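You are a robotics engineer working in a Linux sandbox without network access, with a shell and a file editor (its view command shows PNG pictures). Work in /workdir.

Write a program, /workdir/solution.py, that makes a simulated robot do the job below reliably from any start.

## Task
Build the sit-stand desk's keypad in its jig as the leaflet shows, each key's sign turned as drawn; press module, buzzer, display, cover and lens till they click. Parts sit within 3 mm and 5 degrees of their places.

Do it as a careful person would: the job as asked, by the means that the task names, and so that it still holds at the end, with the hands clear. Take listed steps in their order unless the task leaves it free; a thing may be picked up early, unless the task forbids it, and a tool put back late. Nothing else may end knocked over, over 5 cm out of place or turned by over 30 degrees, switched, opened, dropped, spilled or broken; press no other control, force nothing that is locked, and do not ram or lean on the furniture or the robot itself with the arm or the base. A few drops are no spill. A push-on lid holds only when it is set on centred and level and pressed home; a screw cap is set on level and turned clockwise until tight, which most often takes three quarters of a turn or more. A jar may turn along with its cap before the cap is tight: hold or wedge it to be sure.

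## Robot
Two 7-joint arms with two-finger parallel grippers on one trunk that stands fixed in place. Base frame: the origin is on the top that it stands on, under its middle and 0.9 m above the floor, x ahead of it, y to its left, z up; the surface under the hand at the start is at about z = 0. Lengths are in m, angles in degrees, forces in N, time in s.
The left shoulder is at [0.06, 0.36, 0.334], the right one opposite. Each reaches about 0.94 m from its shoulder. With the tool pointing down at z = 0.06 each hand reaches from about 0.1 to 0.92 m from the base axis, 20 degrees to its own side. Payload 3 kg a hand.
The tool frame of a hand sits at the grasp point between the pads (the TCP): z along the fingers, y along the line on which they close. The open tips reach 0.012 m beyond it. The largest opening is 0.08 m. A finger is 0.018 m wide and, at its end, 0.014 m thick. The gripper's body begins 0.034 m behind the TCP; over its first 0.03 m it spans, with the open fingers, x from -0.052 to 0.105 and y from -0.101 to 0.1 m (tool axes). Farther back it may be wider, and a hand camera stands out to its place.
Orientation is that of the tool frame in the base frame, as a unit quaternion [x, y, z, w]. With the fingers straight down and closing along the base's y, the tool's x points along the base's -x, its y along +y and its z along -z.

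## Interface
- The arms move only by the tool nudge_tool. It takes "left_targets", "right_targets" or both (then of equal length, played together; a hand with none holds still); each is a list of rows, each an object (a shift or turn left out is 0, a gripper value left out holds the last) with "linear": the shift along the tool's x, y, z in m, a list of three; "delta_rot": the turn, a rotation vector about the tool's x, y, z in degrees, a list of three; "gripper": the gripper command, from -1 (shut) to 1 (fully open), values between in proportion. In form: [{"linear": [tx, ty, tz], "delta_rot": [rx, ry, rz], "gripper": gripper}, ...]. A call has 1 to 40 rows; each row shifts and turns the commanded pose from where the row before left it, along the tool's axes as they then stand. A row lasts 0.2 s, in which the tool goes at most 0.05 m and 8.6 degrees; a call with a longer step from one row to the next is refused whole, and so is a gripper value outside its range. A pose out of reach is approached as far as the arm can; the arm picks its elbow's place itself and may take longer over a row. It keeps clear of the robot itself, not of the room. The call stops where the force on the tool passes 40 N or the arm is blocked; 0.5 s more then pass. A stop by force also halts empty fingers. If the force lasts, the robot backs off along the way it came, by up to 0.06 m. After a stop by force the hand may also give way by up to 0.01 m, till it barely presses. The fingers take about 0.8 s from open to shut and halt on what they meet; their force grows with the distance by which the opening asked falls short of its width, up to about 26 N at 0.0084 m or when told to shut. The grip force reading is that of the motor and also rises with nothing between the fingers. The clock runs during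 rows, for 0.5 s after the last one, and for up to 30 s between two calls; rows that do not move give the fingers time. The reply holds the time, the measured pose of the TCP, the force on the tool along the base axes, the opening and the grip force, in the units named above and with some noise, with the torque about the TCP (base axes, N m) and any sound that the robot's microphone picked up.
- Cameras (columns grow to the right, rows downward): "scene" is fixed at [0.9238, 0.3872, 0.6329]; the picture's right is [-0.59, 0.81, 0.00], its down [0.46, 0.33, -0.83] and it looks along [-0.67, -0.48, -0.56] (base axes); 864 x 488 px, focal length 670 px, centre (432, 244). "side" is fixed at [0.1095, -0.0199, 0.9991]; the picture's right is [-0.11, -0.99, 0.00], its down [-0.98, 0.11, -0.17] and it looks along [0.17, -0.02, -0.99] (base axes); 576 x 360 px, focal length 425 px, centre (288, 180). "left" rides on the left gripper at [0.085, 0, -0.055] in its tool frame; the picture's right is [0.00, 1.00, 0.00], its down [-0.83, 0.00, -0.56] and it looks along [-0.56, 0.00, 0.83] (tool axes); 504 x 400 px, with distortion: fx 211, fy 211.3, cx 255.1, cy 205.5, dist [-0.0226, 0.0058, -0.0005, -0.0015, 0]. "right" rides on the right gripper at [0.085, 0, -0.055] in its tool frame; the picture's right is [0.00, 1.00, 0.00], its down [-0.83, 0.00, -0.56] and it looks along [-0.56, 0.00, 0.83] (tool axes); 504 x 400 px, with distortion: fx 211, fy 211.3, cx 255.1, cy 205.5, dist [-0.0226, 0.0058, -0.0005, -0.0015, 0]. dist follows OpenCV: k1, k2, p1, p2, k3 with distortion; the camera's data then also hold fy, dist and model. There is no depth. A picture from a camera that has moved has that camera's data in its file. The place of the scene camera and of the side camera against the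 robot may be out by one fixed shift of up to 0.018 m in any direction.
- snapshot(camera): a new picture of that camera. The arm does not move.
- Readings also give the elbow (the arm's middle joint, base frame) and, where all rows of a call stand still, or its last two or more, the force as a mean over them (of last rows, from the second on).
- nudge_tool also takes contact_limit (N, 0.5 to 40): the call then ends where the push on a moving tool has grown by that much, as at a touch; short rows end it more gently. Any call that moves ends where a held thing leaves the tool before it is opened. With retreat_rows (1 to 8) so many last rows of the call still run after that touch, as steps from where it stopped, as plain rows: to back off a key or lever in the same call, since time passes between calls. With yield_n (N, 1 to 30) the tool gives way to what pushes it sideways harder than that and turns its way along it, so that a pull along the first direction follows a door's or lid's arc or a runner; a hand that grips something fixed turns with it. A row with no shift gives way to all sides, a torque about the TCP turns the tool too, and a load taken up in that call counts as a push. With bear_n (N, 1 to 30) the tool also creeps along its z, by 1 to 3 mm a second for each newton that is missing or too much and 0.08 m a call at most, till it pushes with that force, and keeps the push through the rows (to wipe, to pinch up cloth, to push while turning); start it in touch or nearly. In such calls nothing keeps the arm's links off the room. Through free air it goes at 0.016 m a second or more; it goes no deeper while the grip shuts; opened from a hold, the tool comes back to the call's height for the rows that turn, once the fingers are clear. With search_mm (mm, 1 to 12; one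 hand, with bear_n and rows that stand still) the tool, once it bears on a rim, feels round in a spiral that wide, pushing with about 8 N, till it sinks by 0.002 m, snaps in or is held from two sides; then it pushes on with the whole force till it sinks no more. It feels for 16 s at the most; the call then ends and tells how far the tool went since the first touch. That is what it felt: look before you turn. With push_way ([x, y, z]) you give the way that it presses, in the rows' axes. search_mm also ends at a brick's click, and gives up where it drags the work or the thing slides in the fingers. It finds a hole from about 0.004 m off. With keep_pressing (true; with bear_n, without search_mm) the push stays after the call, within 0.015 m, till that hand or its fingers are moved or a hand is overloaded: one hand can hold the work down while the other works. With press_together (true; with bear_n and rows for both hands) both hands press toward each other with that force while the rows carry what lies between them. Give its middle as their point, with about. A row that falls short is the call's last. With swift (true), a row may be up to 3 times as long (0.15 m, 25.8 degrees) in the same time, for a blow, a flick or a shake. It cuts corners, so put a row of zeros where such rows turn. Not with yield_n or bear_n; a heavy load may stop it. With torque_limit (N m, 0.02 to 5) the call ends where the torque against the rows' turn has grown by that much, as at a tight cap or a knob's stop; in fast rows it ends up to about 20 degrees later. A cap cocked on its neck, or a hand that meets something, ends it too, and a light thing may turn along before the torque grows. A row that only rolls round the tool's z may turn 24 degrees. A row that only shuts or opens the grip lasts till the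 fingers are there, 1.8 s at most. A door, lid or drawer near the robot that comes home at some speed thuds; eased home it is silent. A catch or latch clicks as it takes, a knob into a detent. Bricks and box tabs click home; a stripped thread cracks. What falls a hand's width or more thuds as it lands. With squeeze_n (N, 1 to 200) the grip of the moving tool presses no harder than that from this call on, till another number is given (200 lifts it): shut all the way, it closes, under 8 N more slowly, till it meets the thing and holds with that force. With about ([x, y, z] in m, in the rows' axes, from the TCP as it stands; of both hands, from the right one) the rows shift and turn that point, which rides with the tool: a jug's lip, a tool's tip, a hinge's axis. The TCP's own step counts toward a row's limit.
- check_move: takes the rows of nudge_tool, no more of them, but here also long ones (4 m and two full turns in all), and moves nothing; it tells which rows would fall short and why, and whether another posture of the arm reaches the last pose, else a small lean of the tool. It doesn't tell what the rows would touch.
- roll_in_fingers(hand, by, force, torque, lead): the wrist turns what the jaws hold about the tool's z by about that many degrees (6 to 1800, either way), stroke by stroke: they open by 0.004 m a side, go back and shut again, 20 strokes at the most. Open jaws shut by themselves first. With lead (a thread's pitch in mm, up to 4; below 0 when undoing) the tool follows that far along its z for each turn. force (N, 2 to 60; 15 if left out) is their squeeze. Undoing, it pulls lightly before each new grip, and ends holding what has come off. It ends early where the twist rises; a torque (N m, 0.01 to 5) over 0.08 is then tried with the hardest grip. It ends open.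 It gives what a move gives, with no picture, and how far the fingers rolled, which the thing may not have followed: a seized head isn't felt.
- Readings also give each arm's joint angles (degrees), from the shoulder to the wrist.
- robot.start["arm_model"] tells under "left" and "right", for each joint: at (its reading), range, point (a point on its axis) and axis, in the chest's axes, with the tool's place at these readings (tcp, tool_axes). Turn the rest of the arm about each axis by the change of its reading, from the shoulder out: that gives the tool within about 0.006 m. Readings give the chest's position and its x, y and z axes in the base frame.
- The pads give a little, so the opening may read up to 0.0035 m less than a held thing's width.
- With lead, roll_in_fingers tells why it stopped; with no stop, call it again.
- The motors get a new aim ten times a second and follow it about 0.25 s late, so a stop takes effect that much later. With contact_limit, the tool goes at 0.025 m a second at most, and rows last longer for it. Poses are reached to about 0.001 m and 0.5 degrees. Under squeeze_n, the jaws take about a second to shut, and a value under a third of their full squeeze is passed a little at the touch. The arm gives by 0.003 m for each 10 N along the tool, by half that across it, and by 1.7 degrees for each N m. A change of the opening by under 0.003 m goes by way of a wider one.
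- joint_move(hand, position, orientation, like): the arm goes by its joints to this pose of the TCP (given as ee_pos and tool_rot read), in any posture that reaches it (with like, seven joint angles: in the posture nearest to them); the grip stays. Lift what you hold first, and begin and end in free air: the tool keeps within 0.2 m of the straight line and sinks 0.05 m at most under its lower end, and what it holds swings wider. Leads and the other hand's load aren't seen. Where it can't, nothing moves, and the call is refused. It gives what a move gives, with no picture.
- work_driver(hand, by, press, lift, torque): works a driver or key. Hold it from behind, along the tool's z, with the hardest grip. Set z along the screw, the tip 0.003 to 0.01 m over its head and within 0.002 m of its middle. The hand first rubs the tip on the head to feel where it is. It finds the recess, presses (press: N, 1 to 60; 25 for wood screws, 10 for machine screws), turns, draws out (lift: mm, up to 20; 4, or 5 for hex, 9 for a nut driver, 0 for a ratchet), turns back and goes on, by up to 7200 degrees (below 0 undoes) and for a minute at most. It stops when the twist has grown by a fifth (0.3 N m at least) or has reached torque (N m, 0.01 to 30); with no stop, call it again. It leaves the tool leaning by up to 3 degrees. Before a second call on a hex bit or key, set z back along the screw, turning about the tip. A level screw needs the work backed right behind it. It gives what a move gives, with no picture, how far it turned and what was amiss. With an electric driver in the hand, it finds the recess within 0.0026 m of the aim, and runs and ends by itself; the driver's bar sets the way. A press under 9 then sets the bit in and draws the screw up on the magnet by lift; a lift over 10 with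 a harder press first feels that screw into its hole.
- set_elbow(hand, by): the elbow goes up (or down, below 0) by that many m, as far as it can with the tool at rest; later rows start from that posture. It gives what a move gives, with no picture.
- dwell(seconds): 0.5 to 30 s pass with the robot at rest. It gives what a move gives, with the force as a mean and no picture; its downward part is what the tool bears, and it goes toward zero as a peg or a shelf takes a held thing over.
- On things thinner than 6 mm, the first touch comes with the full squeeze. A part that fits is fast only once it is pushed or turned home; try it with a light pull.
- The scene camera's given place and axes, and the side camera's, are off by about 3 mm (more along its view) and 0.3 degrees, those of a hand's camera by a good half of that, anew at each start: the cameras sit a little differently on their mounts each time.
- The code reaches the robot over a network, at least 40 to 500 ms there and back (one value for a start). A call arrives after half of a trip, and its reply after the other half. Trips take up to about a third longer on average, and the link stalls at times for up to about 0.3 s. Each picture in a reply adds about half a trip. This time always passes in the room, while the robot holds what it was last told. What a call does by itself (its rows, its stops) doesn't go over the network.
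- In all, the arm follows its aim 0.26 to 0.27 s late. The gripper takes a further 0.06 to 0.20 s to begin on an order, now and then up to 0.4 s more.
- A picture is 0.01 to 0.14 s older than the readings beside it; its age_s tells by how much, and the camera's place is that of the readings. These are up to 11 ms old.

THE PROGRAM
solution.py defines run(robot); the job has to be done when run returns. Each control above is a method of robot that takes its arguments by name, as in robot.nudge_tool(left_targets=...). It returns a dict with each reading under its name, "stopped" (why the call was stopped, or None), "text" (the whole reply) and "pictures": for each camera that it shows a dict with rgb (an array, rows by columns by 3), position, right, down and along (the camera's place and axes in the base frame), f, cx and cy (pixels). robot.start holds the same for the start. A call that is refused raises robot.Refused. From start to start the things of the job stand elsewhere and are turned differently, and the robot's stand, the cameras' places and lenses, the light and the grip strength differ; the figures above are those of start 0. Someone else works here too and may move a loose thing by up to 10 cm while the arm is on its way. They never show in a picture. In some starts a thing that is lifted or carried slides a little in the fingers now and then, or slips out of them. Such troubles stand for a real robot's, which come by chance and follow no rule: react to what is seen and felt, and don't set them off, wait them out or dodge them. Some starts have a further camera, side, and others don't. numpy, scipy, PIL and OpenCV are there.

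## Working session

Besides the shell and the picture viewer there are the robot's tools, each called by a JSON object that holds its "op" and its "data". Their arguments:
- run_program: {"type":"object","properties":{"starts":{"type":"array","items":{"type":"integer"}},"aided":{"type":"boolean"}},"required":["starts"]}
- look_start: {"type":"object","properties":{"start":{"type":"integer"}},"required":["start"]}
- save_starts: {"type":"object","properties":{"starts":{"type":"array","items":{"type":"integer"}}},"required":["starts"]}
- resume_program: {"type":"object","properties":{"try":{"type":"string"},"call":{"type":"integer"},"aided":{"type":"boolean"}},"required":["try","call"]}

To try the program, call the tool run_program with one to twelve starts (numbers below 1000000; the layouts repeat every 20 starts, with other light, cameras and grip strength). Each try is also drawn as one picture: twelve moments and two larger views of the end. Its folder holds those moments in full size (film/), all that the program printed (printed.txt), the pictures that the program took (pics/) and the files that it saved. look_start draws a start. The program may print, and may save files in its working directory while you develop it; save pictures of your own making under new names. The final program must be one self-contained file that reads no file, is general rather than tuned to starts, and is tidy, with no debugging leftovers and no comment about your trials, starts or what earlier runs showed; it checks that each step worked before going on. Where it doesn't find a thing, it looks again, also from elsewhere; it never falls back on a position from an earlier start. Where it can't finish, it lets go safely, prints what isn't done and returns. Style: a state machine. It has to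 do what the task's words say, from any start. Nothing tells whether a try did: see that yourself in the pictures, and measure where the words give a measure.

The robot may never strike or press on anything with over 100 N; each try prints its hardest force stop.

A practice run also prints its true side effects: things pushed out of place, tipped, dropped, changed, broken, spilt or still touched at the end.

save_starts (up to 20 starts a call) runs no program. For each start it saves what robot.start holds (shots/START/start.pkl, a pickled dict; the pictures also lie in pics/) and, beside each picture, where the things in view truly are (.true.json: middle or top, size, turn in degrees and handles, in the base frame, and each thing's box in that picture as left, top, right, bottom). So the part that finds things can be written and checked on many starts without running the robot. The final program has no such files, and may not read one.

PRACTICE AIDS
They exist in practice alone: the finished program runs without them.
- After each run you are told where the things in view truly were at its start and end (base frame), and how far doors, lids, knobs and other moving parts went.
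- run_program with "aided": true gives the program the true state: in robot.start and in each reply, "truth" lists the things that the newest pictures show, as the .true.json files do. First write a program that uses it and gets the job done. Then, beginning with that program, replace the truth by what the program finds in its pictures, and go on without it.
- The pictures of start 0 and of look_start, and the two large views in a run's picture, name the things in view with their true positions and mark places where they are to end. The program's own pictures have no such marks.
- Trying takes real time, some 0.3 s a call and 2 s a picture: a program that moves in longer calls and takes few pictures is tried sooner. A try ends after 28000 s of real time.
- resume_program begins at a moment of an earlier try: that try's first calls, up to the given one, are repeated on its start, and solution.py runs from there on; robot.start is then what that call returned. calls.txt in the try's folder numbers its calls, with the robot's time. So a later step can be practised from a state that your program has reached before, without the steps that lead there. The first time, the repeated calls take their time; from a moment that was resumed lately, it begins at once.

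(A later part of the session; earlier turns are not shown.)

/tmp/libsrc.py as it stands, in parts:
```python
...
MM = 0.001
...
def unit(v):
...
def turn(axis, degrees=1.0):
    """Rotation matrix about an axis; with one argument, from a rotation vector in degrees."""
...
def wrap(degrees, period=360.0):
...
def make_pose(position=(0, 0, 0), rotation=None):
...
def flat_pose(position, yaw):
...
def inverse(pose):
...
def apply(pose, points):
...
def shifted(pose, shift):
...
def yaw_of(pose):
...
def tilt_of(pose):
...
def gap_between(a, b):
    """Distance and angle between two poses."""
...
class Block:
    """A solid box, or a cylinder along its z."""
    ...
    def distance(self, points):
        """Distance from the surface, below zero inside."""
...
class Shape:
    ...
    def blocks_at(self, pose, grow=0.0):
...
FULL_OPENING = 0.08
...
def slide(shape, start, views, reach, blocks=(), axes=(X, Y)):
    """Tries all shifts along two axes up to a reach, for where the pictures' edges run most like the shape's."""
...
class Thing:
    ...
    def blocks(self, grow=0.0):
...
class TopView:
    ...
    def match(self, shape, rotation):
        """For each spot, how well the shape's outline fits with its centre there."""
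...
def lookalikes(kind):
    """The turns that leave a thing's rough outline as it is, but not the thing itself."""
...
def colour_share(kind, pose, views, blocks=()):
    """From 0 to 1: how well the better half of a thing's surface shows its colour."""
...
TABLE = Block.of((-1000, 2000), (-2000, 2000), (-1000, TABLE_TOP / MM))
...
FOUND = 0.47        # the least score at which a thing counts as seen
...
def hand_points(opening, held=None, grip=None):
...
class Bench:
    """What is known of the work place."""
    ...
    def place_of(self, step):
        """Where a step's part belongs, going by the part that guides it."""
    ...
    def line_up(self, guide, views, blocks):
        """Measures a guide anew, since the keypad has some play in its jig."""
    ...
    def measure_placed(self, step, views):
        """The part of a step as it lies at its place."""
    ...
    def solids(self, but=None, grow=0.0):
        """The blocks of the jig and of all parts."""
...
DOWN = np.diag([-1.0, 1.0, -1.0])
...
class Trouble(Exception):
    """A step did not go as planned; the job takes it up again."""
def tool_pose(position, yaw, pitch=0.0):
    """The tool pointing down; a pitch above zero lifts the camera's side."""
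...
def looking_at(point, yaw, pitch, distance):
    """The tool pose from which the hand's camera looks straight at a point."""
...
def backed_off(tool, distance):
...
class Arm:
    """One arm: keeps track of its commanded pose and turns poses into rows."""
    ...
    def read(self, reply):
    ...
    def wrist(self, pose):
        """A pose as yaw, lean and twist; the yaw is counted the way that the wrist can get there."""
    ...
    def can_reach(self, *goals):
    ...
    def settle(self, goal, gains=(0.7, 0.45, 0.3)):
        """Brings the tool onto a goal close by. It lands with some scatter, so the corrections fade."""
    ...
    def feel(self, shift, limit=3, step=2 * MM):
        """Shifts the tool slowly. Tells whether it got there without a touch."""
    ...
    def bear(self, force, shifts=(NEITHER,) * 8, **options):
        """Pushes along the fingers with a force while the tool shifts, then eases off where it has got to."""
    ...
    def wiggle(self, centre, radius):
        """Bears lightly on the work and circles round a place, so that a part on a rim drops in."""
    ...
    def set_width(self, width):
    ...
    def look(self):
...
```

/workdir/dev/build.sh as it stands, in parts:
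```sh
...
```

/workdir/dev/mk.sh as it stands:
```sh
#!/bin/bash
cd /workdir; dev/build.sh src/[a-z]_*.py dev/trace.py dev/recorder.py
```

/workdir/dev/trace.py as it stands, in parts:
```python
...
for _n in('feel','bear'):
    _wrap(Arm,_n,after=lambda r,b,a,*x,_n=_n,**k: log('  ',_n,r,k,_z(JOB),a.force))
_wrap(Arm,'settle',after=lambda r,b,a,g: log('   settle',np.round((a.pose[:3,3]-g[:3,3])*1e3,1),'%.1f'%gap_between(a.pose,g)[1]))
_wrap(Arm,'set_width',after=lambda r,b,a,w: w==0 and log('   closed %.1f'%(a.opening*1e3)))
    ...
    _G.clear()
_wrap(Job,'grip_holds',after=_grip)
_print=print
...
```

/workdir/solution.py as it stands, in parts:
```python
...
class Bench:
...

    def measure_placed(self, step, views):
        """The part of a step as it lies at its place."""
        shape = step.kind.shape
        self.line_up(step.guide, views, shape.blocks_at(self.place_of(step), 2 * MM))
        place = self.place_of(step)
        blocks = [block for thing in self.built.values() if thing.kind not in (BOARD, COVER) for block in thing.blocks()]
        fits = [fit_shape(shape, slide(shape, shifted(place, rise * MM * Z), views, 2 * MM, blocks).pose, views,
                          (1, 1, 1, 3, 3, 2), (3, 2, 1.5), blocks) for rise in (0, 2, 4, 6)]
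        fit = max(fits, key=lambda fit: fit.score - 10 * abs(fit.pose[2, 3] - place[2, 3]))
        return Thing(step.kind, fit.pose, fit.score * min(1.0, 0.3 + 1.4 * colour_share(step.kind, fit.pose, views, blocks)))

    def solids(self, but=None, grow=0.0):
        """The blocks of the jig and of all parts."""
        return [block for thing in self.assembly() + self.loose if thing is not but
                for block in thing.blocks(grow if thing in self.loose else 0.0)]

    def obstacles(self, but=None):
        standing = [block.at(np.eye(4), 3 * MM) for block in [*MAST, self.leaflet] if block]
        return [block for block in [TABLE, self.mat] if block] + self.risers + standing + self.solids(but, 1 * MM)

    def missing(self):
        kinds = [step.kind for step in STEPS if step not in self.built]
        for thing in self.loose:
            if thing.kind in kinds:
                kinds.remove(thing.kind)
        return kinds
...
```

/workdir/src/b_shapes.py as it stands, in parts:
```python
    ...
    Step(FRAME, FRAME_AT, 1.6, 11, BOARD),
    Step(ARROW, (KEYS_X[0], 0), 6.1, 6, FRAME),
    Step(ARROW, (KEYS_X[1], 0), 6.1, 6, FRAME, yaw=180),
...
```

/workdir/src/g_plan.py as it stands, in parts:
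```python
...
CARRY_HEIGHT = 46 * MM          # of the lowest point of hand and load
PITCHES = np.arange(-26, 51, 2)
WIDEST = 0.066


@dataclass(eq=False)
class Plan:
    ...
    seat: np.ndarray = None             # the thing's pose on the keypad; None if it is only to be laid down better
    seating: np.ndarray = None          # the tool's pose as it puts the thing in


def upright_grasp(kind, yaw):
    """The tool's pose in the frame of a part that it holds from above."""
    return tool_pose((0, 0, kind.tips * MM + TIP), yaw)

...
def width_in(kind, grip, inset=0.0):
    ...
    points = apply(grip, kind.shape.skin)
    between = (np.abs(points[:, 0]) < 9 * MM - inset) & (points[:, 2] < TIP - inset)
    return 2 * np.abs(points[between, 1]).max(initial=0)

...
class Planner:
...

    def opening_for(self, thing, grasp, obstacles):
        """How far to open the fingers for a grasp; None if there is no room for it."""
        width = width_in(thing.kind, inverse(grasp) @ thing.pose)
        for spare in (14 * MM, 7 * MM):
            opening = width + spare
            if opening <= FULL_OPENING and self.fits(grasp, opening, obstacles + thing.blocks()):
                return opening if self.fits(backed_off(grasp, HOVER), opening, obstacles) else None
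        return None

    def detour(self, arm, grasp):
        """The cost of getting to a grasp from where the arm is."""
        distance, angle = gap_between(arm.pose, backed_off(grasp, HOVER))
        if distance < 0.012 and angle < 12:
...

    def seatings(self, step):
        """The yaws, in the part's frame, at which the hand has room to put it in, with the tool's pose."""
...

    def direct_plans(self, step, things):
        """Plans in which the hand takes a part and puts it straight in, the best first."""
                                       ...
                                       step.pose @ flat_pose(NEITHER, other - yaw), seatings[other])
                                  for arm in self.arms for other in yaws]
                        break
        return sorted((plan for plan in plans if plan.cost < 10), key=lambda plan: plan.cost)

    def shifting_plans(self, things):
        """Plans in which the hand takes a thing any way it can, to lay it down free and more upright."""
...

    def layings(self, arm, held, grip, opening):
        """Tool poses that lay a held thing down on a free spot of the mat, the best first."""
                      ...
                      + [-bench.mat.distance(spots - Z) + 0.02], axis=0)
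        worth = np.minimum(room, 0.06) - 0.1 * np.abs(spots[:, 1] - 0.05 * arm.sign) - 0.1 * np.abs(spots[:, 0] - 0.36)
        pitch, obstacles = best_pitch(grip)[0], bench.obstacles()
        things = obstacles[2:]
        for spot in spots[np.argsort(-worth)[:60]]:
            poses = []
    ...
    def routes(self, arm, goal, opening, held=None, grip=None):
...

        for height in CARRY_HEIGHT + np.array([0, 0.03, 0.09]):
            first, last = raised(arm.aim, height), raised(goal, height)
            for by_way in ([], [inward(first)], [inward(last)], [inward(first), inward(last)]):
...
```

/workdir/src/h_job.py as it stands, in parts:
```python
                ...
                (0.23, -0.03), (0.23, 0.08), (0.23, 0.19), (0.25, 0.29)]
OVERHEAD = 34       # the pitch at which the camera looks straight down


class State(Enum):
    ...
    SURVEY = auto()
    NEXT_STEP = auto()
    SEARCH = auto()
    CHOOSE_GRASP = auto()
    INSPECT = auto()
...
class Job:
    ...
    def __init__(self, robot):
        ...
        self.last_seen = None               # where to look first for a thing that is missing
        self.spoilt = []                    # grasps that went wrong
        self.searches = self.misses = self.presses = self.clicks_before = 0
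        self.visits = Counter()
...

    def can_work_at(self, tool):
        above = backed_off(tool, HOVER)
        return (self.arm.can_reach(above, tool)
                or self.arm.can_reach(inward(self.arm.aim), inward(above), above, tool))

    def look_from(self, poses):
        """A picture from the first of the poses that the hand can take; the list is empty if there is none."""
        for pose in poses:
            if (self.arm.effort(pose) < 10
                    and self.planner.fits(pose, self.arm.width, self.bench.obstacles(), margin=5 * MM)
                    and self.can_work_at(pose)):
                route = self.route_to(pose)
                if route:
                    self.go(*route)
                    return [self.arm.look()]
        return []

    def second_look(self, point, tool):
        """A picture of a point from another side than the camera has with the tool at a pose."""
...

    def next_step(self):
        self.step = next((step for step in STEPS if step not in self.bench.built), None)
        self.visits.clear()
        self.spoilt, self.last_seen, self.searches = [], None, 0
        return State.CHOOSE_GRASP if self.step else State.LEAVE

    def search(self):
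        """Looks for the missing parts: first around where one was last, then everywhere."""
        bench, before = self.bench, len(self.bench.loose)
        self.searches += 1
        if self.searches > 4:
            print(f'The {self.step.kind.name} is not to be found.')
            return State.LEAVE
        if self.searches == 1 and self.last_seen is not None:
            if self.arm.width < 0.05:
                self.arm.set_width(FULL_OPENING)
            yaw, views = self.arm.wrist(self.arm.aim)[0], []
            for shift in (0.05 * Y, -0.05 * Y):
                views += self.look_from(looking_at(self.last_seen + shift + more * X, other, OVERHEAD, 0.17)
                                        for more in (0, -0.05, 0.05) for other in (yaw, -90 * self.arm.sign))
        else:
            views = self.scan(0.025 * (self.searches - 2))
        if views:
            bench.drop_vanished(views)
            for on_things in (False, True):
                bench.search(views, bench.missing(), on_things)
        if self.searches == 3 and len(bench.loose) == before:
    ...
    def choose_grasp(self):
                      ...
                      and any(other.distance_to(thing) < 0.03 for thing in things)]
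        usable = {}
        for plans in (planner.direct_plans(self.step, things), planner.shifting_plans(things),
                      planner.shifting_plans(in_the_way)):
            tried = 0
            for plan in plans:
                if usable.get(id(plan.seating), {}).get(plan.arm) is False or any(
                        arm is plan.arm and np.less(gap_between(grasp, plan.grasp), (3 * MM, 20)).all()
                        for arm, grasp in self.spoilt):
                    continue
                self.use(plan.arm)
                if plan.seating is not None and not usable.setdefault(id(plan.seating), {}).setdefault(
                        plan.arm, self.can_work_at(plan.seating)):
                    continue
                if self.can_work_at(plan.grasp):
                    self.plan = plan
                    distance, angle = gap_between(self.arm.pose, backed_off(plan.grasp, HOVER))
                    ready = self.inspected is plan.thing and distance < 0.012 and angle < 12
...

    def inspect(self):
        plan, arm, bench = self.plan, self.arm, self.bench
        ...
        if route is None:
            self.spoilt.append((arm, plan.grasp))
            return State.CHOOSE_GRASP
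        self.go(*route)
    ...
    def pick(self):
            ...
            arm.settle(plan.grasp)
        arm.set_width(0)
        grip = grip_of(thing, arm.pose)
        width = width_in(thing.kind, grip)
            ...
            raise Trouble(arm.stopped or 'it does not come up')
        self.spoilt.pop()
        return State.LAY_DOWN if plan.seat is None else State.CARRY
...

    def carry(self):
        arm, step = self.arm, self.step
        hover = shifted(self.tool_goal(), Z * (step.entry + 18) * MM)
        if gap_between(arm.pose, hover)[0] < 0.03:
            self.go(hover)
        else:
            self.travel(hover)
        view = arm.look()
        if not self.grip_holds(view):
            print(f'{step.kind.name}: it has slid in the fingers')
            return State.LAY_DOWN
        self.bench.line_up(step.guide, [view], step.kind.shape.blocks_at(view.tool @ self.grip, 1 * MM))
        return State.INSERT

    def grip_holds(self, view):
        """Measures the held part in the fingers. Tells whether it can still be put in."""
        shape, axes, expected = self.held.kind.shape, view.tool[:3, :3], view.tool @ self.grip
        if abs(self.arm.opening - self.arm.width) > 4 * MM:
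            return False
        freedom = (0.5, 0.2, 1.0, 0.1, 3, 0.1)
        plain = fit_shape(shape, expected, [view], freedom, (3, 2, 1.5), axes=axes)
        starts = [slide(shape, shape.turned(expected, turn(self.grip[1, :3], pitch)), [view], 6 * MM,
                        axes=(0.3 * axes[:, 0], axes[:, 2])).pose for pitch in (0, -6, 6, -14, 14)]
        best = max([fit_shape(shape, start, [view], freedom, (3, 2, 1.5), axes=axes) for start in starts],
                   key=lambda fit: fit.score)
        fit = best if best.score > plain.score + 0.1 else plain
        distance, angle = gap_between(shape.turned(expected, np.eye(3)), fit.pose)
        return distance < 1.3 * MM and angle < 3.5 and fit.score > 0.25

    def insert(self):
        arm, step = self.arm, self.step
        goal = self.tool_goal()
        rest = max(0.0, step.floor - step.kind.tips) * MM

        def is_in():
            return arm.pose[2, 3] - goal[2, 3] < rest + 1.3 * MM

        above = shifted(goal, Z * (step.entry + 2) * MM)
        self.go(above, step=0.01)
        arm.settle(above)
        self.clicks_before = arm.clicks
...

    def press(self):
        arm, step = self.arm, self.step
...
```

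```bash
cd /workdir; cat > dev/ed.py <<'E'
def sub(path,old,new,count=1):
    s=open(path).read(); assert s.count(old)>=1,(path,old); open(path,'w').write(s.replace(old,new,count))
def between(path,a,b,new):
    s=open(path).read(); i=s.index(a); j=s.index(b,i+1) if b else len(s); open(path,'w').write(s[:i]+new+s[j:])
E
python3 - <<'E'
exec(open('/workdir/dev/ed.py').read())
p='src/g_plan.py'
between(p,'    def opening_for(','    def detour(','''    def opening_for(self, thing, grasp, obstacles):
        """How far to open the fingers for a grasp; None if there is no room for it."""
        width = width_in(thing.kind, inverse(grasp) @ thing.pose)
        closed = width_in(thing.kind, grip_of(thing, grasp))
        for opening in (width + 14 * MM, width + 7 * MM):
            if (opening <= FULL_OPENING and self.fits(grasp, opening, obstacles + thing.blocks())
                    and self.fits(backed_off(grasp, HOVER), opening, obstacles)
                    and all(self.fits(grasp, less, obstacles) for less in np.arange(closed, width, 0.015))):
                return opening
        return None

''')
between(p,'    def shifting_plans(','    def layings(','''    def shifting_plans(self, things, asides=(0,)):
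        """Plans in which the hand takes a thing any way it can, to lay it down free and more upright.

        With the hand set aside of the thing (mm), one finger sweeps it to the middle as the fingers close.
        """
        options = []
        for thing in things:
            small, length = thing.kind.small, thing.kind.shape.size[0]
            for (line, cost), sign, pitch, share in itertools.product(
                    closing_lines(thing), (1, -1), (0, -26, -18, -10, 10, 20, 30, 40, 50) if small else (0,),
                    (0,) if small else (0, -0.15, 0.15, -0.3, 0.3)):
                across = sign * line
                along = turn(across, pitch) @ unit(across * across[2] - Z)
                middle = make_pose(apply(thing.pose, thing.kind.body.pose[:3, 3] + share * length * X),
                                   np.c_[np.cross(across, along), across, along])
                laying, tilt = best_pitch(grip_of(thing, middle))
                cost += max(0, tilt - 15) / 5 + (abs(pitch) + abs(laying)) / 60 + 6 * abs(share)
                for arm, aside in itertools.product(self.arms, asides):
                    tool = shifted(middle, aside * MM * across)
                    effort = arm.effort(backed_off(tool, 9 * MM))
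                    if effort < 10:
                        effort += abs(aside) / 15 + self.detour(arm, backed_off(tool, 9 * MM))
                        options.append((cost + effort, arm, thing, tool))
        for cost, arm, thing, tool in sorted(options, key=lambda option: option[0]):
            obstacles = self.bench.obstacles(but=thing)
            for depth in (6, 8.5, 10, 11.2, 12.2):
                grasp = backed_off(tool, depth * MM)
                grip = grip_of(thing, grasp)
                if width_in(thing.kind, grip, 1 * MM) > width_in(thing.kind, grip) - 1 * MM > 0:
                    opening = self.opening_for(thing, grasp, obstacles)
                    if opening:
                        yield Plan(arm, thing, grasp, opening, cost)
                        break

''')
sub(p,'''        pitch, obstacles = best_pitch(grip)[0], bench.obstacles()
        things = obstacles[2:]
''','''        pitch = best_pitch(grip)[0]
        things = [block for block in bench.obstacles() if block is not TABLE and block is not bench.mat]
''')
sub(p,'''        worth = np.minimum(room, 0.06) - 0.1 * np.abs(spots[:, 1] - 0.05 * arm.sign) - 0.1 * np.abs(spots[:, 0] - 0.36)
''','''        worth = np.minimum(room, 0.06) - 0.1 * np.abs(spots[:, :2] - (0.36, 0.05 * arm.sign)).sum(1)
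''')
p='src/b_shapes.py'
s=open(p).read().replace(", 0), 6.1, 6, FRAME",", 0), 7.1, 5, FRAME"); open(p,'w').write(s)
E
cat > dev/p1.py <<'E'
# offline planning on true layouts
exec(open('/workdir/dev/lib.py').read())
import json
KINDS={'circuit board':BOARD,'radio module':MODULE,'buzzer':BUZZER,'height display':DISPLAY,'key dome':DOME,'key frame':FRAME,'arrow keycap':ARROW,'sit keycap':SIT,'stand keycap':STAND,'keypad cover':COVER,'display lens':LENS}
def true_things(s):
    T={}
    for f in _g.glob(f'/workdir/shots/{s}/pics/*.true.json'):
        for t in json.load(open(f))['things']:
            if t['name'] in KINDS: T[t['name'],tuple(t['centre'])]=t
    return list(T.values())
def bench_of(s):
    b=Bench(); T=true_things(s)
    bd=[t for t in T if t['name']=='circuit board'][0]['centre']
    b.jig=flat_pose((bd[0]-.18,bd[1]-.135,JIG_TOP),-90)
    b.mat=Block(flat_pose((b.jig[0,3]+0.09,b.jig[1,3],MAT_TOP-1),0),np.array([.16,.31,1.]))
    for t in T:
        k=KINDS[t['name']]
        b.loose.append(Thing(k,k.shape.resting(np.array(t['centre']),turn(Z,t['yaw']),t['foot_top_z'][0]+0.0008)))
    return b
class Rb: start=pickle.load(open('/workdir/shots/0/start.pkl','rb'))
arms=[Arm(Rb,'right'),Arm(Rb,'left')]
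for a in arms: a.pose=a.aim=a.rest
if __name__=='__main__':
  for s in map(int,sys.argv[1:]):
    b=bench_of(s); pl=Planner(b,arms)
    for th in b.loose:
        r=np.hypot(th.centre[0]-.06,abs(th.centre[1])-.36)
        if r>0.2: continue
        step=next(st for st in STEPS if st.kind is th.kind); t0=time.time()
        out=[]
        for name,plans in(('direct',pl.direct_plans(step,[th])),('shift',pl.shifting_plans([th])),('aside',pl.shifting_plans([th],(-30,-24,-15,15,24,30)))):
            L=list(itertools.islice(plans,3))
            if L: out.append(name+' '+' '.join('%s:%.1f/e%.1f/p%.0f/o%.0f'%(p.arm.side[0],p.cost,p.arm.effort(p.grasp),tilt_of(p.grasp@make_pose(rotation=DOWN)),p.opening*1e3) for p in L[:2]))
            if L and L[0].arm.effort(L[0].grasp)<2.5: break
        print(s,th.kind.name,'r=%.3f'%r,' | '.join(out),'%.1fs'%(time.time()-t0))
E
python3 dev/p1.py $(seq 0 19)
```

```text
0 key frame r=0.185 direct r:2.0/e0.8/p0/o60 r:3.7/e0.8/p0/o60 0.0s
0 arrow key r=0.141 shift r:2.9/e0.6/p50/o40 r:3.3/e0.9/p50/o40 0.1s
1 key dome r=0.196 direct r:1.7/e0.6/p0/o30 r:1.7/e0.6/p0/o30 0.2s
1 key frame r=0.185 direct r:3.0/e1.8/p0/o60 r:4.4/e1.8/p0/o60 0.0s
2 key dome r=0.164 direct r:5.4/e4.2/p0/o30 r:5.5/e4.2/p0/o30 | shift r:2.3/e0.8/p10/o30 r:2.4/e0.9/p10/o30 0.4s
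3 key dome r=0.155 direct r:6.8/e5.7/p0/o30 r:6.9/e5.7/p0/o30 | shift r:2.0/e0.5/p10/o30 r:2.0/e0.5/p10/o30 0.4s
5 sit key r=0.186 direct l:3.5/e1.3/p0/o36 l:3.9/e1.1/p0/o36 0.0s
6 display r=0.181 direct r:2.6/e0.9/p0/o60 r:2.8/e0.9/p0/o60 0.0s
7 key dome r=0.180 direct r:2.4/e1.3/p0/o30 r:2.5/e1.3/p0/o30 0.3s
7 key dome r=0.179  2.6s
7 arrow key r=0.198 direct l:2.7/e0.7/p0/o36 l:2.9/e1.7/p0/o36 0.0s
7 arrow key r=0.182 direct l:3.7/e1.0/p0/o36 l:5.3/e3.3/p0/o36 0.0s
8 stand key r=0.199 direct l:1.4/e0.3/p0/o36 l:2.7/e0.4/p0/o29 0.0s
9 key dome r=0.179 direct r:2.8/e1.6/p0/o30 r:2.8/e1.6/p0/o30 0.2s
10 radio module r=0.123 shift r:8.1/e5.9/p18/o26 r:10.7/e4.6/p18/o31 | aside r:6.2/e3.1/p18/o56 r:6.7/e3.1/p18/o74 0.4s
10 buzzer r=0.104  0.6s
10 display r=0.156 direct r:6.2/e5.0/p0/o38 r:7.2/e5.0/p0/o38 | shift r:1.7/e0.3/p10/o38 r:1.8/e0.1/p18/o38 0.1s
11 arrow key r=0.137  0.7s
11 display r=0.163 direct r:5.2/e4.0/p0/o38 r:6.6/e4.0/p0/o38 | shift r:2.3/e0.8/p10/o38 r:2.6/e0.8/p18/o38 0.1s
13 key dome r=0.138  0.8s
13 key dome r=0.122 shift r:6.2/e3.9/p18/o30 r:6.8/e4.5/p18/o30 | aside r:5.1/e1.5/p18/o78 r:5.9/e2.2/p18/o78 0.9s
13 radio module r=0.114 shift r:14.9/e8.7/p18/o35 | aside r:8.2/e4.6/p18/o80 r:10.7/e7.5/p18/o62 0.4s
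13 buzzer r=0.165 direct r:5.7/e4.3/p0/o25 r:5.7/e4.3/p0/o25 | shift r:2.4/e0.9/p10/o25 r:2.5/e0.7/p18/o25 0.4s
14 key dome r=0.198 direct r:2.1/e1.1/p0/o30 r:2.1/e1.1/p0/o30 0.3s
14 arrow key r=0.197 direct l:1.6/e0.3/p0/o36 l:4.3/e2.5/p0/o36 0.0s
14 buzzer r=0.171 direct r:3.6/e2.4/p0/o25 r:3.6/e2.4/p0/o25 0.2s
16 key dome r=0.170 direct r:4.0/e2.4/p0/o30 r:4.0/e2.4/p0/o30 0.1s
16 buzzer r=0.132 shift r:2.2/e0.2/p26/o25 r:2.2/e0.3/p26/o25 0.2s
17 key dome r=0.153 direct r:7.3/e6.1/p0/o30 r:7.9/e6.1/p0/o30 | shift r:2.0/e0.5/p10/o23 r:2.0/e0.3/p18/o30 0.4s
17 arrow key r=0.163 shift l:2.0/e0.4/p18/o40 l:2.2/e0.3/p26/o36 0.2s
17 sit key r=0.143 shift l:2.7/e0.9/p18/o33 l:3.6/e2.2/p10/o33 0.2s
18 radio module r=0.151 direct r:9.4/e7.6/p0/o32 r:9.7/e7.6/p0/o32 | shift r:2.3/e0.8/p10/o32 r:2.4/e0.6/p18/o32 0.1s
18 buzzer r=0.192 direct r:2.2/e1.1/p0/o25 r:2.3/e1.1/p0/o25 0.2s
```

```bash
cd /workdir; cat > dev/p2.py <<'E'
__name__='x'
exec(open('/workdir/dev/p1.py').read())
for s,kind,r0 in((10,BUZZER,.104),(13,DOME,.138),(11,ARROW,.137),(13,MODULE,.114)):
    b=bench_of(s); pl=Planner(b,arms)
    th=[t for t in b.loose if t.kind is kind and abs(np.hypot(t.centre[0]-.06,abs(t.centre[1])-.36)-r0)<.002][0]
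    print(s,kind.name,pp(th.pose),b.mat.distance(th.centre[None]-Z))
    res=[]
    for arm in arms:
      for yaw in range(0,360,15):
        for pitch in(-26,-18,-10,0,10,20,30,40,50):
          for aside in(-30,-15,0,15,30):
            t=tool_pose(th.centre,yaw,pitch); t=backed_off(shifted(t,aside*MM*t[:3,1]),0.011)
            e=arm.effort(t)
            if e<40:
                room=np.linalg.norm(apply(t,hand_points(.08))[:,None,:2]-[[.06,.36],[.06,-.36]],axis=2).min()
                res.append((round(e,1),arm.side,yaw,pitch,aside,round(room,3),pl.opening_for(th,t,b.obstacles(but=th))))
    for r in sorted(res,key=lambda r:r[0])[:8]: print('   ',r)
E
python3 dev/p2.py | sed 's/np.float64//g'
```

```text
10 buzzer 157.00 397.00 8.80 0.00 0.00 131.00 [-0.013]
    ((5.5), 'left', 60, 50, -30, (0.082), None)
    ((6.2), 'left', 330, 50, 30, (0.081), None)
    ((6.2), 'left', 345, 50, 30, (0.081), None)
    ((8.1), 'right', 330, 50, 30, (0.081), None)
    ((9.4), 'left', 45, 50, -30, (0.076), None)
    ((9.4), 'left', 75, 50, -30, (0.076), None)
    ((9.6), 'right', 195, -26, 30, (0.078), None)
    ((9.8), 'right', 165, -26, -15, (0.077), None)
13 key dome 170.00 444.00 8.80 0.00 0.00 48.00 [-0.016]
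    ((0.2), 'left', 0, 50, 15, (0.104), None)
    ((0.2), 'left', 0, 50, 30, (0.115), None)
    ((0.2), 'left', 15, 50, 15, (0.103), None)
    ((0.2), 'left', 15, 50, 30, (0.109), None)
    ((0.2), 'left', 30, 50, -30, (0.105), None)
    ((0.2), 'left', 30, 50, -15, (0.105), None)
    ((0.2), 'left', 30, 50, 0, (0.105), None)
    ((0.2), 'left', 30, 50, 15, (0.105), None)
11 arrow key 188.00 -312.00 0.80 0.00 0.00 -19.00 [-0.008]
    ((0.2), 'right', 15, 50, -30, (0.104), None)
    ((0.2), 'right', 15, 50, -15, (0.104), None)
    ((0.2), 'right', 15, 50, 0, (0.104), None)
    ((0.2), 'right', 15, 50, 15, (0.104), None)
    ((0.2), 'right', 15, 50, 30, (0.104), None)
    ((0.2), 'right', 30, 50, -30, (0.105), None)
    ((0.2), 'right', 30, 50, -15, (0.103), None)
    ((0.2), 'right', 30, 50, 0, (0.102), None)
13 radio module 156.00 299.00 8.80 0.00 0.00 -146.00 [-0.026]
    ((0.9), 'right', 120, -26, -30, (0.094), None)
    ((1.0), 'left', 285, 50, 30, (0.093), None)
    ((1.1), 'right', 165, -26, 30, (0.093), None)
    ((1.4), 'left', 15, 50, -30, (0.092), None)
    ((1.5), 'right', 135, -26, -30, (0.092), None)
    ((2.1), 'right', 15, 50, -30, (0.092), None)
    ((2.1), 'right', 285, 50, 30, (0.093), None)
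    ((2.2), 'right', 150, -26, 30, (0.089), None)
```

```bash
cd /workdir; python3 - <<'E'
exec(open('/workdir/dev/ed.py').read())
p='src/g_plan.py'
sub(p,"(0, -26, -18, -10, 10, 20, 30, 40, 50) if small else (0,)","LEANS if small else (0,)")
sub(p,"PITCHES = np.arange(-26, 51, 2)\n","PITCHES = np.arange(-26, 47, 2)\nLEANS = (0, -26, -18, -10, 10, 20, 30, 38, 42, 46)\nASIDES = (-30, -26, -15, 15, 26, 30)\n")
sub('dev/p1.py',"(-30,-24,-15,15,24,30)","ASIDES")
sub('dev/p2.py',"(-26,-18,-10,0,10,20,30,40,50)","LEANS")
sub('dev/p2.py',"0.011)","0.0112)")
sub('dev/p2.py',"if e<40:","if e<14 and pl.opening_for(th,t,b.obstacles(but=th)):")
E
python3 dev/p2.py | sed 's/np.float64//g' | cut -c1-60; python3 dev/p1.py 10 13 11 | grep -v direct
```

```text
10 radio module r=0.123 shift r:8.1/e5.9/p18/o26 r:10.7/e4.6/p18/o31 | aside r:6.2/e3.1/p18/o56 r:6.9/e3.1/p18/o78 0.4s
10 buzzer r=0.104  0.6s
13 key dome r=0.138  0.9s
13 key dome r=0.122 shift r:6.2/e3.9/p18/o30 r:6.8/e4.5/p18/o30 | aside r:5.2/e1.4/p18/o75 r:5.7/e1.9/p18/o75 0.9s
13 radio module r=0.114 shift r:14.9/e8.7/p18/o35 | aside r:7.7/e4.0/p18/o77 r:10.7/e7.5/p18/o62 0.4s
11 arrow key r=0.137  0.7s  File "/workdir/dev/p2.py", line 10
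    for pitch inLEANS:
              ^^^^^^^
SyntaxError: invalid syntax
```

```bash
cd /workdir; sed -i 's/inLEANS/in LEANS/' dev/p2.py; cat > dev/p3.py <<'E'
__name__='x'
exec(open('/workdir/dev/p1.py').read())
for kind in (BUZZER,DOME,MODULE,ARROW):
  th=Thing(kind,flat_pose((0.3,0,MAT_TOP-0.0002),0))
  for pitch in(-26,-22,-18,30,38,42,46):
    out=[]
    for depth in (6,8.5,10,11.2,12.2,13.2):
        g=backed_off(tool_pose(apply(th.pose,kind.body.pose[:3,3]),0,pitch),depth*MM); grip=grip_of(th,g)
        low=apply(g,hand_points(0.03))[:,2].min()-MAT_TOP
        out.append('%5.1f%s'%(low*1e3,'g' if width_in(kind,grip,MM)>width_in(kind,grip)-MM>0 else ' '))
    print(kind.name,pitch,*out)
E
python3 dev/p3.py
```

```text
buzzer -26  -4.8g  -2.6g  -1.2g  -0.2g   0.7g   1.6g
buzzer -22  -4.4g  -2.1g  -0.7g   0.4g   1.3g   2.2g
buzzer -18  -4.0g  -1.6g  -0.2g   1.0g   1.9g   2.9g
buzzer 30  -5.2g  -3.0g  -1.7g  -0.7g   0.2g   1.0g
buzzer 38  -5.8g  -3.8g  -2.6g  -1.7g  -0.9g  -0.1g
buzzer 42  -6.0g  -4.1g  -3.0g  -2.1g  -1.4g  -0.6g
buzzer 46  -6.1g  -4.4g  -3.4g  -2.5g  -1.8g  -1.1g
key dome -26  -5.9g  -3.7g  -2.3g  -1.3g  -0.4g   0.5g
key dome -22  -5.5g  -3.2g  -1.8g  -0.7g   0.2g   1.1g
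key dome -18  -5.1g  -2.7g  -1.3g  -0.1g   0.8g   1.8g
key dome 30  -6.3g  -4.1g  -2.8g  -1.8g  -0.9g  -0.1g
key dome 38  -6.9g  -4.9g  -3.7g  -2.8g  -2.0g  -1.2g
key dome 42  -7.1g  -5.2g  -4.1g  -3.2g  -2.5g  -1.7g
key dome 46  -7.2g  -5.5g  -4.5g  -3.6g  -2.9g  -2.2g
radio module -26  -5.3g  -3.1g  -1.7g  -0.7g   0.2g   1.1g
radio module -22  -4.9g  -2.6g  -1.2g  -0.1g   0.8g   1.7g
radio module -18  -4.5g  -2.1g  -0.7g   0.5g   1.4g   2.4g
radio module 30  -5.7g  -3.5g  -2.2g  -1.2g  -0.3g   0.5g
radio module 38  -6.3g  -4.3g  -3.1g  -2.2g  -1.4g  -0.6g
radio module 42  -6.5g  -4.6g  -3.5g  -2.6g  -1.9g  -1.1g
radio module 46  -6.6g  -4.9g  -3.9g  -3.0g  -2.3g  -1.6g
arrow key -26   0.3g   2.6    3.9g   5.0g   5.9g   6.8g
arrow key -22   0.7g   3.0    4.4g   5.5g   6.5g   7.4g
arrow key -18   1.2g   3.5    5.0g   6.1g   7.1g   8.0g
arrow key 30  -0.0g   2.1g   3.4g   4.5g   5.3g   6.2g
arrow key 38  -0.6g   1.4g   2.5    3.5g   4.3g   5.1g
arrow key 42  -0.8g   1.0g   2.1    3.0    3.8g   4.5g
arrow key 46  -1.0g   0.7g   1.8    2.6    3.3g   4.0g
```

```bash
cd /workdir; python3 - <<'E'
exec(open('/workdir/dev/ed.py').read())
p='src/g_plan.py'
sub(p,'''                middle = make_pose(apply(thing.pose, thing.kind.body.pose[:3, 3] + share * length * X),
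                                   np.c_[np.cross(across, along), across, along])
''','''                front = np.cross(across, along)
                point = apply(thing.pose, thing.kind.body.pose[:3, 3] + share * length * X)
                middle = make_pose(point + 0.8 * PAD * front * front[2], np.c_[front, across, along])
''')
sub(p,"(np.abs(points[:, 0]) < 9 * MM - inset)","(np.abs(points[:, 0]) < PAD - inset)")
sub(p,"WIDEST = 0.066\n","WIDEST = 0.066\nPAD = 9 * MM                    # half the width of a finger\n")
sub(p,"np.arange(-26, 47, 2)","np.arange(-26, 51, 2)")
sub(p,"30, 38, 42, 46)","30, 38, 44, 49)")
sub(p,"(6, 8.5, 10, 11.2, 12.2)","(6, 8.5, 10, 11.2, 12.2, 13)")
E
python3 dev/p1.py 10 13 11 16 17 0| grep -v direct
```

```text
10 radio module r=0.123 shift r:5.1/e2.8/p26/o26 r:8.2/e1.9/p26/o31 | aside r:4.4/e1.2/p26/o56 r:5.2/e1.2/p26/o78 0.4s
10 buzzer r=0.104 aside l:11.8/e7.3/p49/o78 l:14.0/e9.3/p49/o78 0.6s
13 key dome r=0.138 shift l:2.5/e0.2/p49/o30 l:2.7/e0.3/p49/o30 0.3s
13 key dome r=0.122 shift r:4.0/e1.6/p26/o30 r:4.3/e1.8/p26/o30 0.4s
13 radio module r=0.114 aside r:8.7/e4.9/p18/o77 r:12.1/e8.9/p18/o62 0.4s
11 arrow key r=0.137 shift l:5.7/e3.3/p18/o36 l:6.9/e1.0/p18/o41 | aside l:6.5/e3.2/p18/o66 l:7.4/e0.6/p18/o71 0.5s
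16 buzzer r=0.132 shift r:2.2/e0.3/p26/o25 r:2.3/e0.3/p26/o25 0.2s
17 arrow key r=0.163 shift l:2.1/e0.4/p18/o40 l:2.2/e0.3/p26/o40 0.1s
17 sit key r=0.143 shift r:2.5/e0.2/p49/o29 l:2.7/e0.9/p18/o33 0.1s
0 arrow key r=0.141 shift l:3.5/e1.8/p18/o40 l:3.5/e1.4/p26/o40 0.1s
```

```bash
cd /workdir; python3 - <<'E'
exec(open('/workdir/dev/ed.py').read())
p='src/g_plan.py'
sub(p,'''    seating: np.ndarray = None          # the tool's pose as it puts the thing in
''','''    seating: np.ndarray = None          # the tool's pose as it puts the thing in

    @property
    def tools(self):
        return [self.grasp] if self.seat is None else [self.seating, self.grasp]
''')
sub(p,'''                                  for arm in self.arms for other in yaws]
                        break
        return sorted((plan for plan in plans if plan.cost < 10), key=lambda plan: plan.cost)
''','''                                  for arm in self.arms for other in yaws
                                  if arm.effort(grasp) < 4 and arm.effort(seatings[other]) < 10]
                        break
        return sorted(plans, key=lambda plan: plan.cost)
''')
sub(p,'''        for height in CARRY_HEIGHT + np.array([0, 0.03, 0.09]):
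''','''        for height in CARRY_HEIGHT + np.array([0, 0.03, 0.09]) + 0.02 * (held is not None and not held.kind.small):
''')

p='src/e_bench.py'
between(p,'    def measure_placed(','    def solids(','''    def measure_placed(self, step, views):
        """The part of a step as it lies at its place."""
        kind, shape = step.kind, step.kind.shape
        self.line_up(step.guide, views, shape.blocks_at(self.place_of(step), 2 * MM))
        place = self.place_of(step)
        blocks = [block for other, thing in self.built.items()
                  if other is not step and thing.kind not in (BOARD, COVER) for block in thing.blocks()]

        def fit_from(start):
            return fit_shape(shape, slide(shape, start, views, 2 * MM, blocks).pose, views,
                             (1, 1, 1, 3, 3, 2), (3, 2, 1.5), blocks)

        fit = max((fit_from(shifted(place, rise * MM * Z)) for rise in (0, 2, 4, 6)),
                  key=lambda fit: fit.score - 10 * abs(fit.pose[2, 3] - place[2, 3]))
        turned = [fit_from(shape.turned(fit.pose, rotation)) for rotation in lookalikes(kind)[1:] if rotation[2, 2] > 0]
        fit = max([fit] + [other for other in turned if other.score > fit.score + 0.05], key=lambda fit: fit.score)
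        return Thing(kind, fit.pose, fit.score * min(1.0, 0.3 + 1.4 * colour_share(kind, fit.pose, views, blocks)))

    def offset(self, step, thing):
        """How far a thing is from a step's place: sideways, upward, and its turn or tilt in degrees."""
        pose = inverse(self.place_of(step)) @ thing.pose
        yaw = wrap(yaw_of(pose), step.kind.period) if step.kind.period else 0
        return np.linalg.norm(pose[:2, 3]), pose[2, 3], max(abs(yaw), tilt_of(pose))

''')

p='src/h_job.py'
sub(p,"    NEXT_STEP = auto()\n","    NEXT_STEP = auto()\n    REVIEW = auto()\n")
sub(p,'''        self.spoilt = []                    # grasps that went wrong
''','''        self.barred = []                    # arms and tool poses that went wrong or are out of reach
''')
between(p,'    def can_work_at(','    def look_from(','''    def can_work_at(self, tool):
        above = backed_off(tool, HOVER)
        return (self.arm.can_reach(above, tool)
                or self.arm.can_reach(inward(self.arm.aim), inward(above), above, tool))

    def is_barred(self, plan):
        return any(arm is plan.arm and np.less(gap_between(pose, tool), (3 * MM, degrees)).all()
                   for arm, pose, degrees in self.barred for tool in plan.tools)

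    def is_in_reach(self, plan):
        self.use(plan.arm)
        for tool in plan.tools:
            if not self.can_work_at(tool):
                self.barred.append((plan.arm, tool, 3))
                return False
        return True

''')
between(p,'    def next_step(','    def search(','''    def next_step(self):
        self.step = next((step for step in STEPS if step not in self.bench.built), None)
        self.visits.clear()
        self.barred, self.last_seen, self.searches = [], None, 0
        if self.step is None:
            return State.LEAVE
        return State.REVIEW if self.step.kind in COVERS else State.CHOOSE_GRASP

    def review(self):
        """Looks over the parts that only lie in their places, before the next one covers them."""
        bench, arm = self.bench, self.arm
        steps = [step for step in bench.built if step.kind in COVERS[self.step.kind]]
        middle = np.mean([bench.place_of(step)[:3, 3] for step in steps], axis=0)
        if arm.width < 0.05:
            arm.set_width(0.06)
        views = [view for pitch in (OVERHEAD, 5) for view in self.look_from(
            looking_at(middle, arm.wrist(arm.aim)[0] + more, pitch, 0.14) for more in (0, 90, -90))]
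        for step in steps if views else ():
            thing = bench.measure_placed(step, views)
            if thing.score < 0.3 or np.greater(bench.offset(step, thing), (2.5 * MM, 2.5 * MM, 8)).any():
                print(f'{step.kind.name}: it is no longer in its place')
                del bench.built[step]
                bench.loose += [thing] * (thing.score > FOUND)
        return State.CHOOSE_GRASP if all(step in bench.built for step in steps) else State.NEXT_STEP

''')
sub(p,"OVERHEAD = 34       # the pitch at which the camera looks straight down\n","OVERHEAD = 34       # the pitch at which the camera looks straight down\nCOVERS = {FRAME: (DOME,), COVER: (ARROW, SIT, STAND)}\n")
between(p,'        usable = {}\n','    def inspect(','''        for plans in (planner.direct_plans(self.step, things), planner.shifting_plans(things),
                      planner.shifting_plans(things, ASIDES), planner.shifting_plans(in_the_way)):
            for plan in itertools.islice(itertools.filterfalse(self.is_barred, plans), 20):
                if self.is_in_reach(plan):
                    self.plan = plan
                    distance, angle = gap_between(self.arm.pose, backed_off(plan.grasp, HOVER))
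                    ready = self.inspected is plan.thing and distance < 0.012 and angle < 12
                    return State.PICK if ready else State.INSPECT
        self.barred = []
        for thing in things:
            bench.loose.remove(thing)
        self.last_seen = things[0].centre
        raise Trouble('there is no way to take it')

''')
sub(p,"            self.spoilt.append((arm, plan.grasp))\n            return State.CHOOSE_GRASP","            self.barred.append((arm, plan.grasp, 3))\n            return State.CHOOSE_GRASP")
between(p,"        self.spoilt.append((arm, plan.grasp))\n","        arm.set_width(0)\n",'''        self.barred.append((arm, plan.grasp, 20))
        if not arm.feel(plan.grasp[:3, 2] * (HOVER - 8 * MM), limit=4, step=4 * MM):
            raise Trouble('the fingers met something on the way down')
        arm.settle(backed_off(plan.grasp, 8 * MM), gains=(0.7, 0.4))
        if not arm.feel(plan.grasp[:3, 2] * 8 * MM, limit=4) and gap_between(arm.pose, plan.grasp)[0] > 2.5 * MM:
            raise Trouble('the fingers met something on the way down')
''')
sub(p,"self.spoilt.pop()","self.barred.pop()")
between(p,'    def carry(','    def press(','''    def carry(self):
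        arm, step = self.arm, self.step
        hover = shifted(self.tool_goal(), Z * (step.entry + 18) * MM)
        if gap_between(arm.pose, hover)[0] < 0.03:
            self.go(hover)
        else:
            self.travel(hover)
        view = arm.look()
        fit = self.measure_held(view)
        distance, angle = gap_between(view.tool @ self.grip, fit.pose)
        if abs(arm.opening - arm.width) > 4 * MM or fit.score < 0.25:
            raise Trouble('it is not in the fingers as it was')
        if distance > 1.5 * MM or angle > (5 if step.kind.small else 1):
            print(f'{step.kind.name}: it has slid in the fingers')
            self.grip = inverse(view.tool) @ fit.pose
            self.misses += 1
            can_go_on = (not step.kind.small and self.misses < 4 and angle < 15
                         and self.planner.has_room(step, self.tool_goal(), arm.width))
            return State.CARRY if can_go_on else State.LAY_DOWN
        self.bench.line_up(step.guide, [view], step.kind.shape.blocks_at(view.tool @ self.grip, 1 * MM))
        return State.INSERT

    def measure_held(self, view):
        """The held part as it sits in the fingers, between which it can only slide and pivot."""
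        shape, axes, expected = self.held.kind.shape, view.tool[:3, :3], view.tool @ self.grip
        starts = [slide(shape, shape.turned(expected, turn(self.grip[1, :3], pitch)), [view], 6 * MM,
                        axes=(0.3 * axes[:, 0], axes[:, 2])).pose for pitch in (0, -3, 3, -7, 7, -14, 14)]
        plain, *others = [fit_shape(shape, start, [view], (0.5, 0.2, 1.0, 0.1, 3, 0.1), (3, 2, 1.5), axes=axes)
                          for start in [expected, *starts]]
        return max([plain] + [fit for fit in others if fit.score > plain.score + 0.1], key=lambda fit: fit.score)

    def insert(self):
        arm, step = self.arm, self.step
        goal = self.tool_goal()
        rest = max(0.0, step.floor - step.kind.tips) * MM
        self.clicks_before = arm.clicks

        def is_above(height):
            return arm.clicks == self.clicks_before and arm.pose[2, 3] - goal[2, 3] - rest > height

        def lower():
            arm.feel(Z * (goal[2, 3] - 3 * MM - arm.pose[2, 3]))

        above = shifted(goal, Z * (step.entry + 2) * MM)
        self.go(above, step=0.01)
        arm.settle(above)
        lower()
        for radius in (0.8 * MM, 1.4 * MM):
            if is_above(0.9 * MM):
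                arm.wiggle(goal[:3, 3], radius)
                lower()
        if is_above(1.4 * MM) and step.kind is not DOME:
            arm.bear(8, search_mm=3)
        if is_above(1.4 * MM):
            print(f'{step.kind.name}: it does not go in')
            self.go(shifted(arm.aim, Z * (step.entry + 4) * MM), step=0.004)
            self.misses += 1
            return State.CARRY if self.misses < 2 else State.LAY_DOWN
        if step.clicks:
            arm.bear(14)
        self.release(6 * MM)
        return State.CHECK

    def check(self):
        arm, step, bench = self.arm, self.step, self.bench
        place = bench.place_of(step)
        thing = bench.measure_placed(step, [arm.look()] + self.second_look(place[:3, 3], arm.aim))
        offset = bench.offset(step, thing)
        on_place = thing.score > 0.4 and np.less(offset, (2 * MM, 6 * MM, 20)).all()
        home = on_place and np.less(offset, (2 * MM, 1.5 * MM, 4.5)).all()
        if arm.clicks > self.clicks_before if step.clicks else home:
            bench.built[step] = thing if home else Thing(step.kind, bench.place_of(step))
            return State.NEXT_STEP
        if on_place and self.presses < 2:
            return State.PRESS
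        self.last_seen, self.searches = place[:3, 3], 0
        if thing.score > FOUND:
            bench.loose.append(thing)
        raise Trouble('it is not home')

''')
p='src/g_plan.py'
between(p,'    def seatings(','    def direct_plans(','''    def has_room(self, step, tool, width):
        """Whether the hand can let a part go at its place."""
        lifted = shifted(tool, Z * MM * max(0, step.floor + 1 - step.kind.tips))
        return width < WIDEST and self.fits(lifted, width + 6 * MM, self.bench.obstacles())

    def seatings(self, step):
        """The yaws, in the part's frame, at which the hand has room to put it in, with the tool's pose."""
        grasps = {yaw: upright_grasp(step.kind, yaw) for yaw in (0, 90, 180, 270)}
        return {yaw: self.bench.place_of(step) @ grasp for yaw, grasp in grasps.items()
                if self.has_room(step, self.bench.place_of(step) @ grasp, width_in(step.kind, inverse(grasp)))}

''')
p='dev/trace.py'
sub(p,"_wrap(Job,'grip_holds',after=_grip)","_wrap(Job,'measure_held',after=_grip)")
sub(p,"_wrap(Arm,'settle',after=lambda r,b,a,g:","_wrap(Arm,'settle',after=lambda r,b,a,g,**k:")
sub(p,"log('  ',_n,r,k,_z(JOB),a.force)","log('  ',_n,r,x[0] if _n=='bear' else '',k or '',_z(JOB),a.force)")
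E
dev/mk.sh; cat > dev/summ.py <<'E'
# compact summary of runs: per step time, states, prints
import sys,re,glob
from collections import Counter
for d in [d for a in sys.argv[1:] for d in sorted(glob.glob(f'/workdir/runs/{a}*'))]:
    L=open(d+'/log.txt').read().split('\n'); print('==',d.split('/')[-1],L[-2] if len(L)>1 else '')
    cur=None; out=[]
    for i,l in enumerate(L):
        m=re.match(r'([A-Z_]+) #(\d+) t=([\d.]+) cpu=\d+ (\w+) ?(.*)',l)
        if m:
            if m[1]=='NEXT_STEP' or cur is None:
                if cur: cur['t1']=float(m[3])
                cur=dict(t0=float(m[3]),t1=None,c=Counter(),name='survey',p=[],line=i+1,w=0,chk=0,placed=''); out.append(cur)
            elif m[5]: cur['name']=m[5]+'/'+m[4][0]
            cur['c'][m[1]]+=1; cur['t1']=float(m[3])
        elif cur:
            if l.startswith('PRINT'): cur['p'].append(f'L{i+1}:'+l[6:].split(': ',1)[-1][:48])
            elif l.startswith('   bear None 3'): cur['w']+=1
            elif 'search_mm' in l: cur['w']+=10
            elif ' check]' in l: cur['chk']+=1
            elif l.startswith('Traceback'): cur['p'].append('CRASH '+' | '.join(x.strip() for x in L[i:] if x.strip())[-420:])
    s=[]
    for c in out:
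        x={k:v for k,v in c['c'].items() if k in('SEARCH','LAY_DOWN','PRESS','RECOVER') or k in('INSPECT','INSERT','CARRY','SURVEY') and v>1}
        txt='%s %.0f'%(c['name'].replace('key ','').replace('circuit ','').replace('radio ','').replace(' key',''),c['t1']-c['t0'])+(' w%d'%c['w'] if c['w'] else '')+(' c%d'%c['chk'] if c['chk']>5 else '')
        if x or c['p']: txt+=' [L%d '%c['line']+' '.join(f'{k[:5]}{v}' for k,v in x.items())+(' '+'; '.join(c['p'][:5]) if c['p'] else '')+']'
        s.append(txt)
    print('  '+', '.join(s))
E
python3 dev/summ.py 014
```

```text
1907 solution.py
== 014_start20 real s 3366 cpu s 68 calls 3621
  survey 163, board/r 73, module/r 57, buzzer/r 48, display/r 57, dome/r 47, dome/r 50, dome/r 269 w40 [L170 INSPE5 CARRY4 INSER4 RECOV3 LAY_D1 L196:it is not home; L223:it is not home; L250:it is not home], dome/l 105 [L292 INSPE2 CARRY2 RECOV1 SEARC1 L308:stopped in row 12 (left hand): the held thing le], frame/r 65, arrow/r 50 w10, arrow/r 1455 c2444 [L390 INSPE30 L2958:arrow key, sit key, stand key, cover, lens]
```

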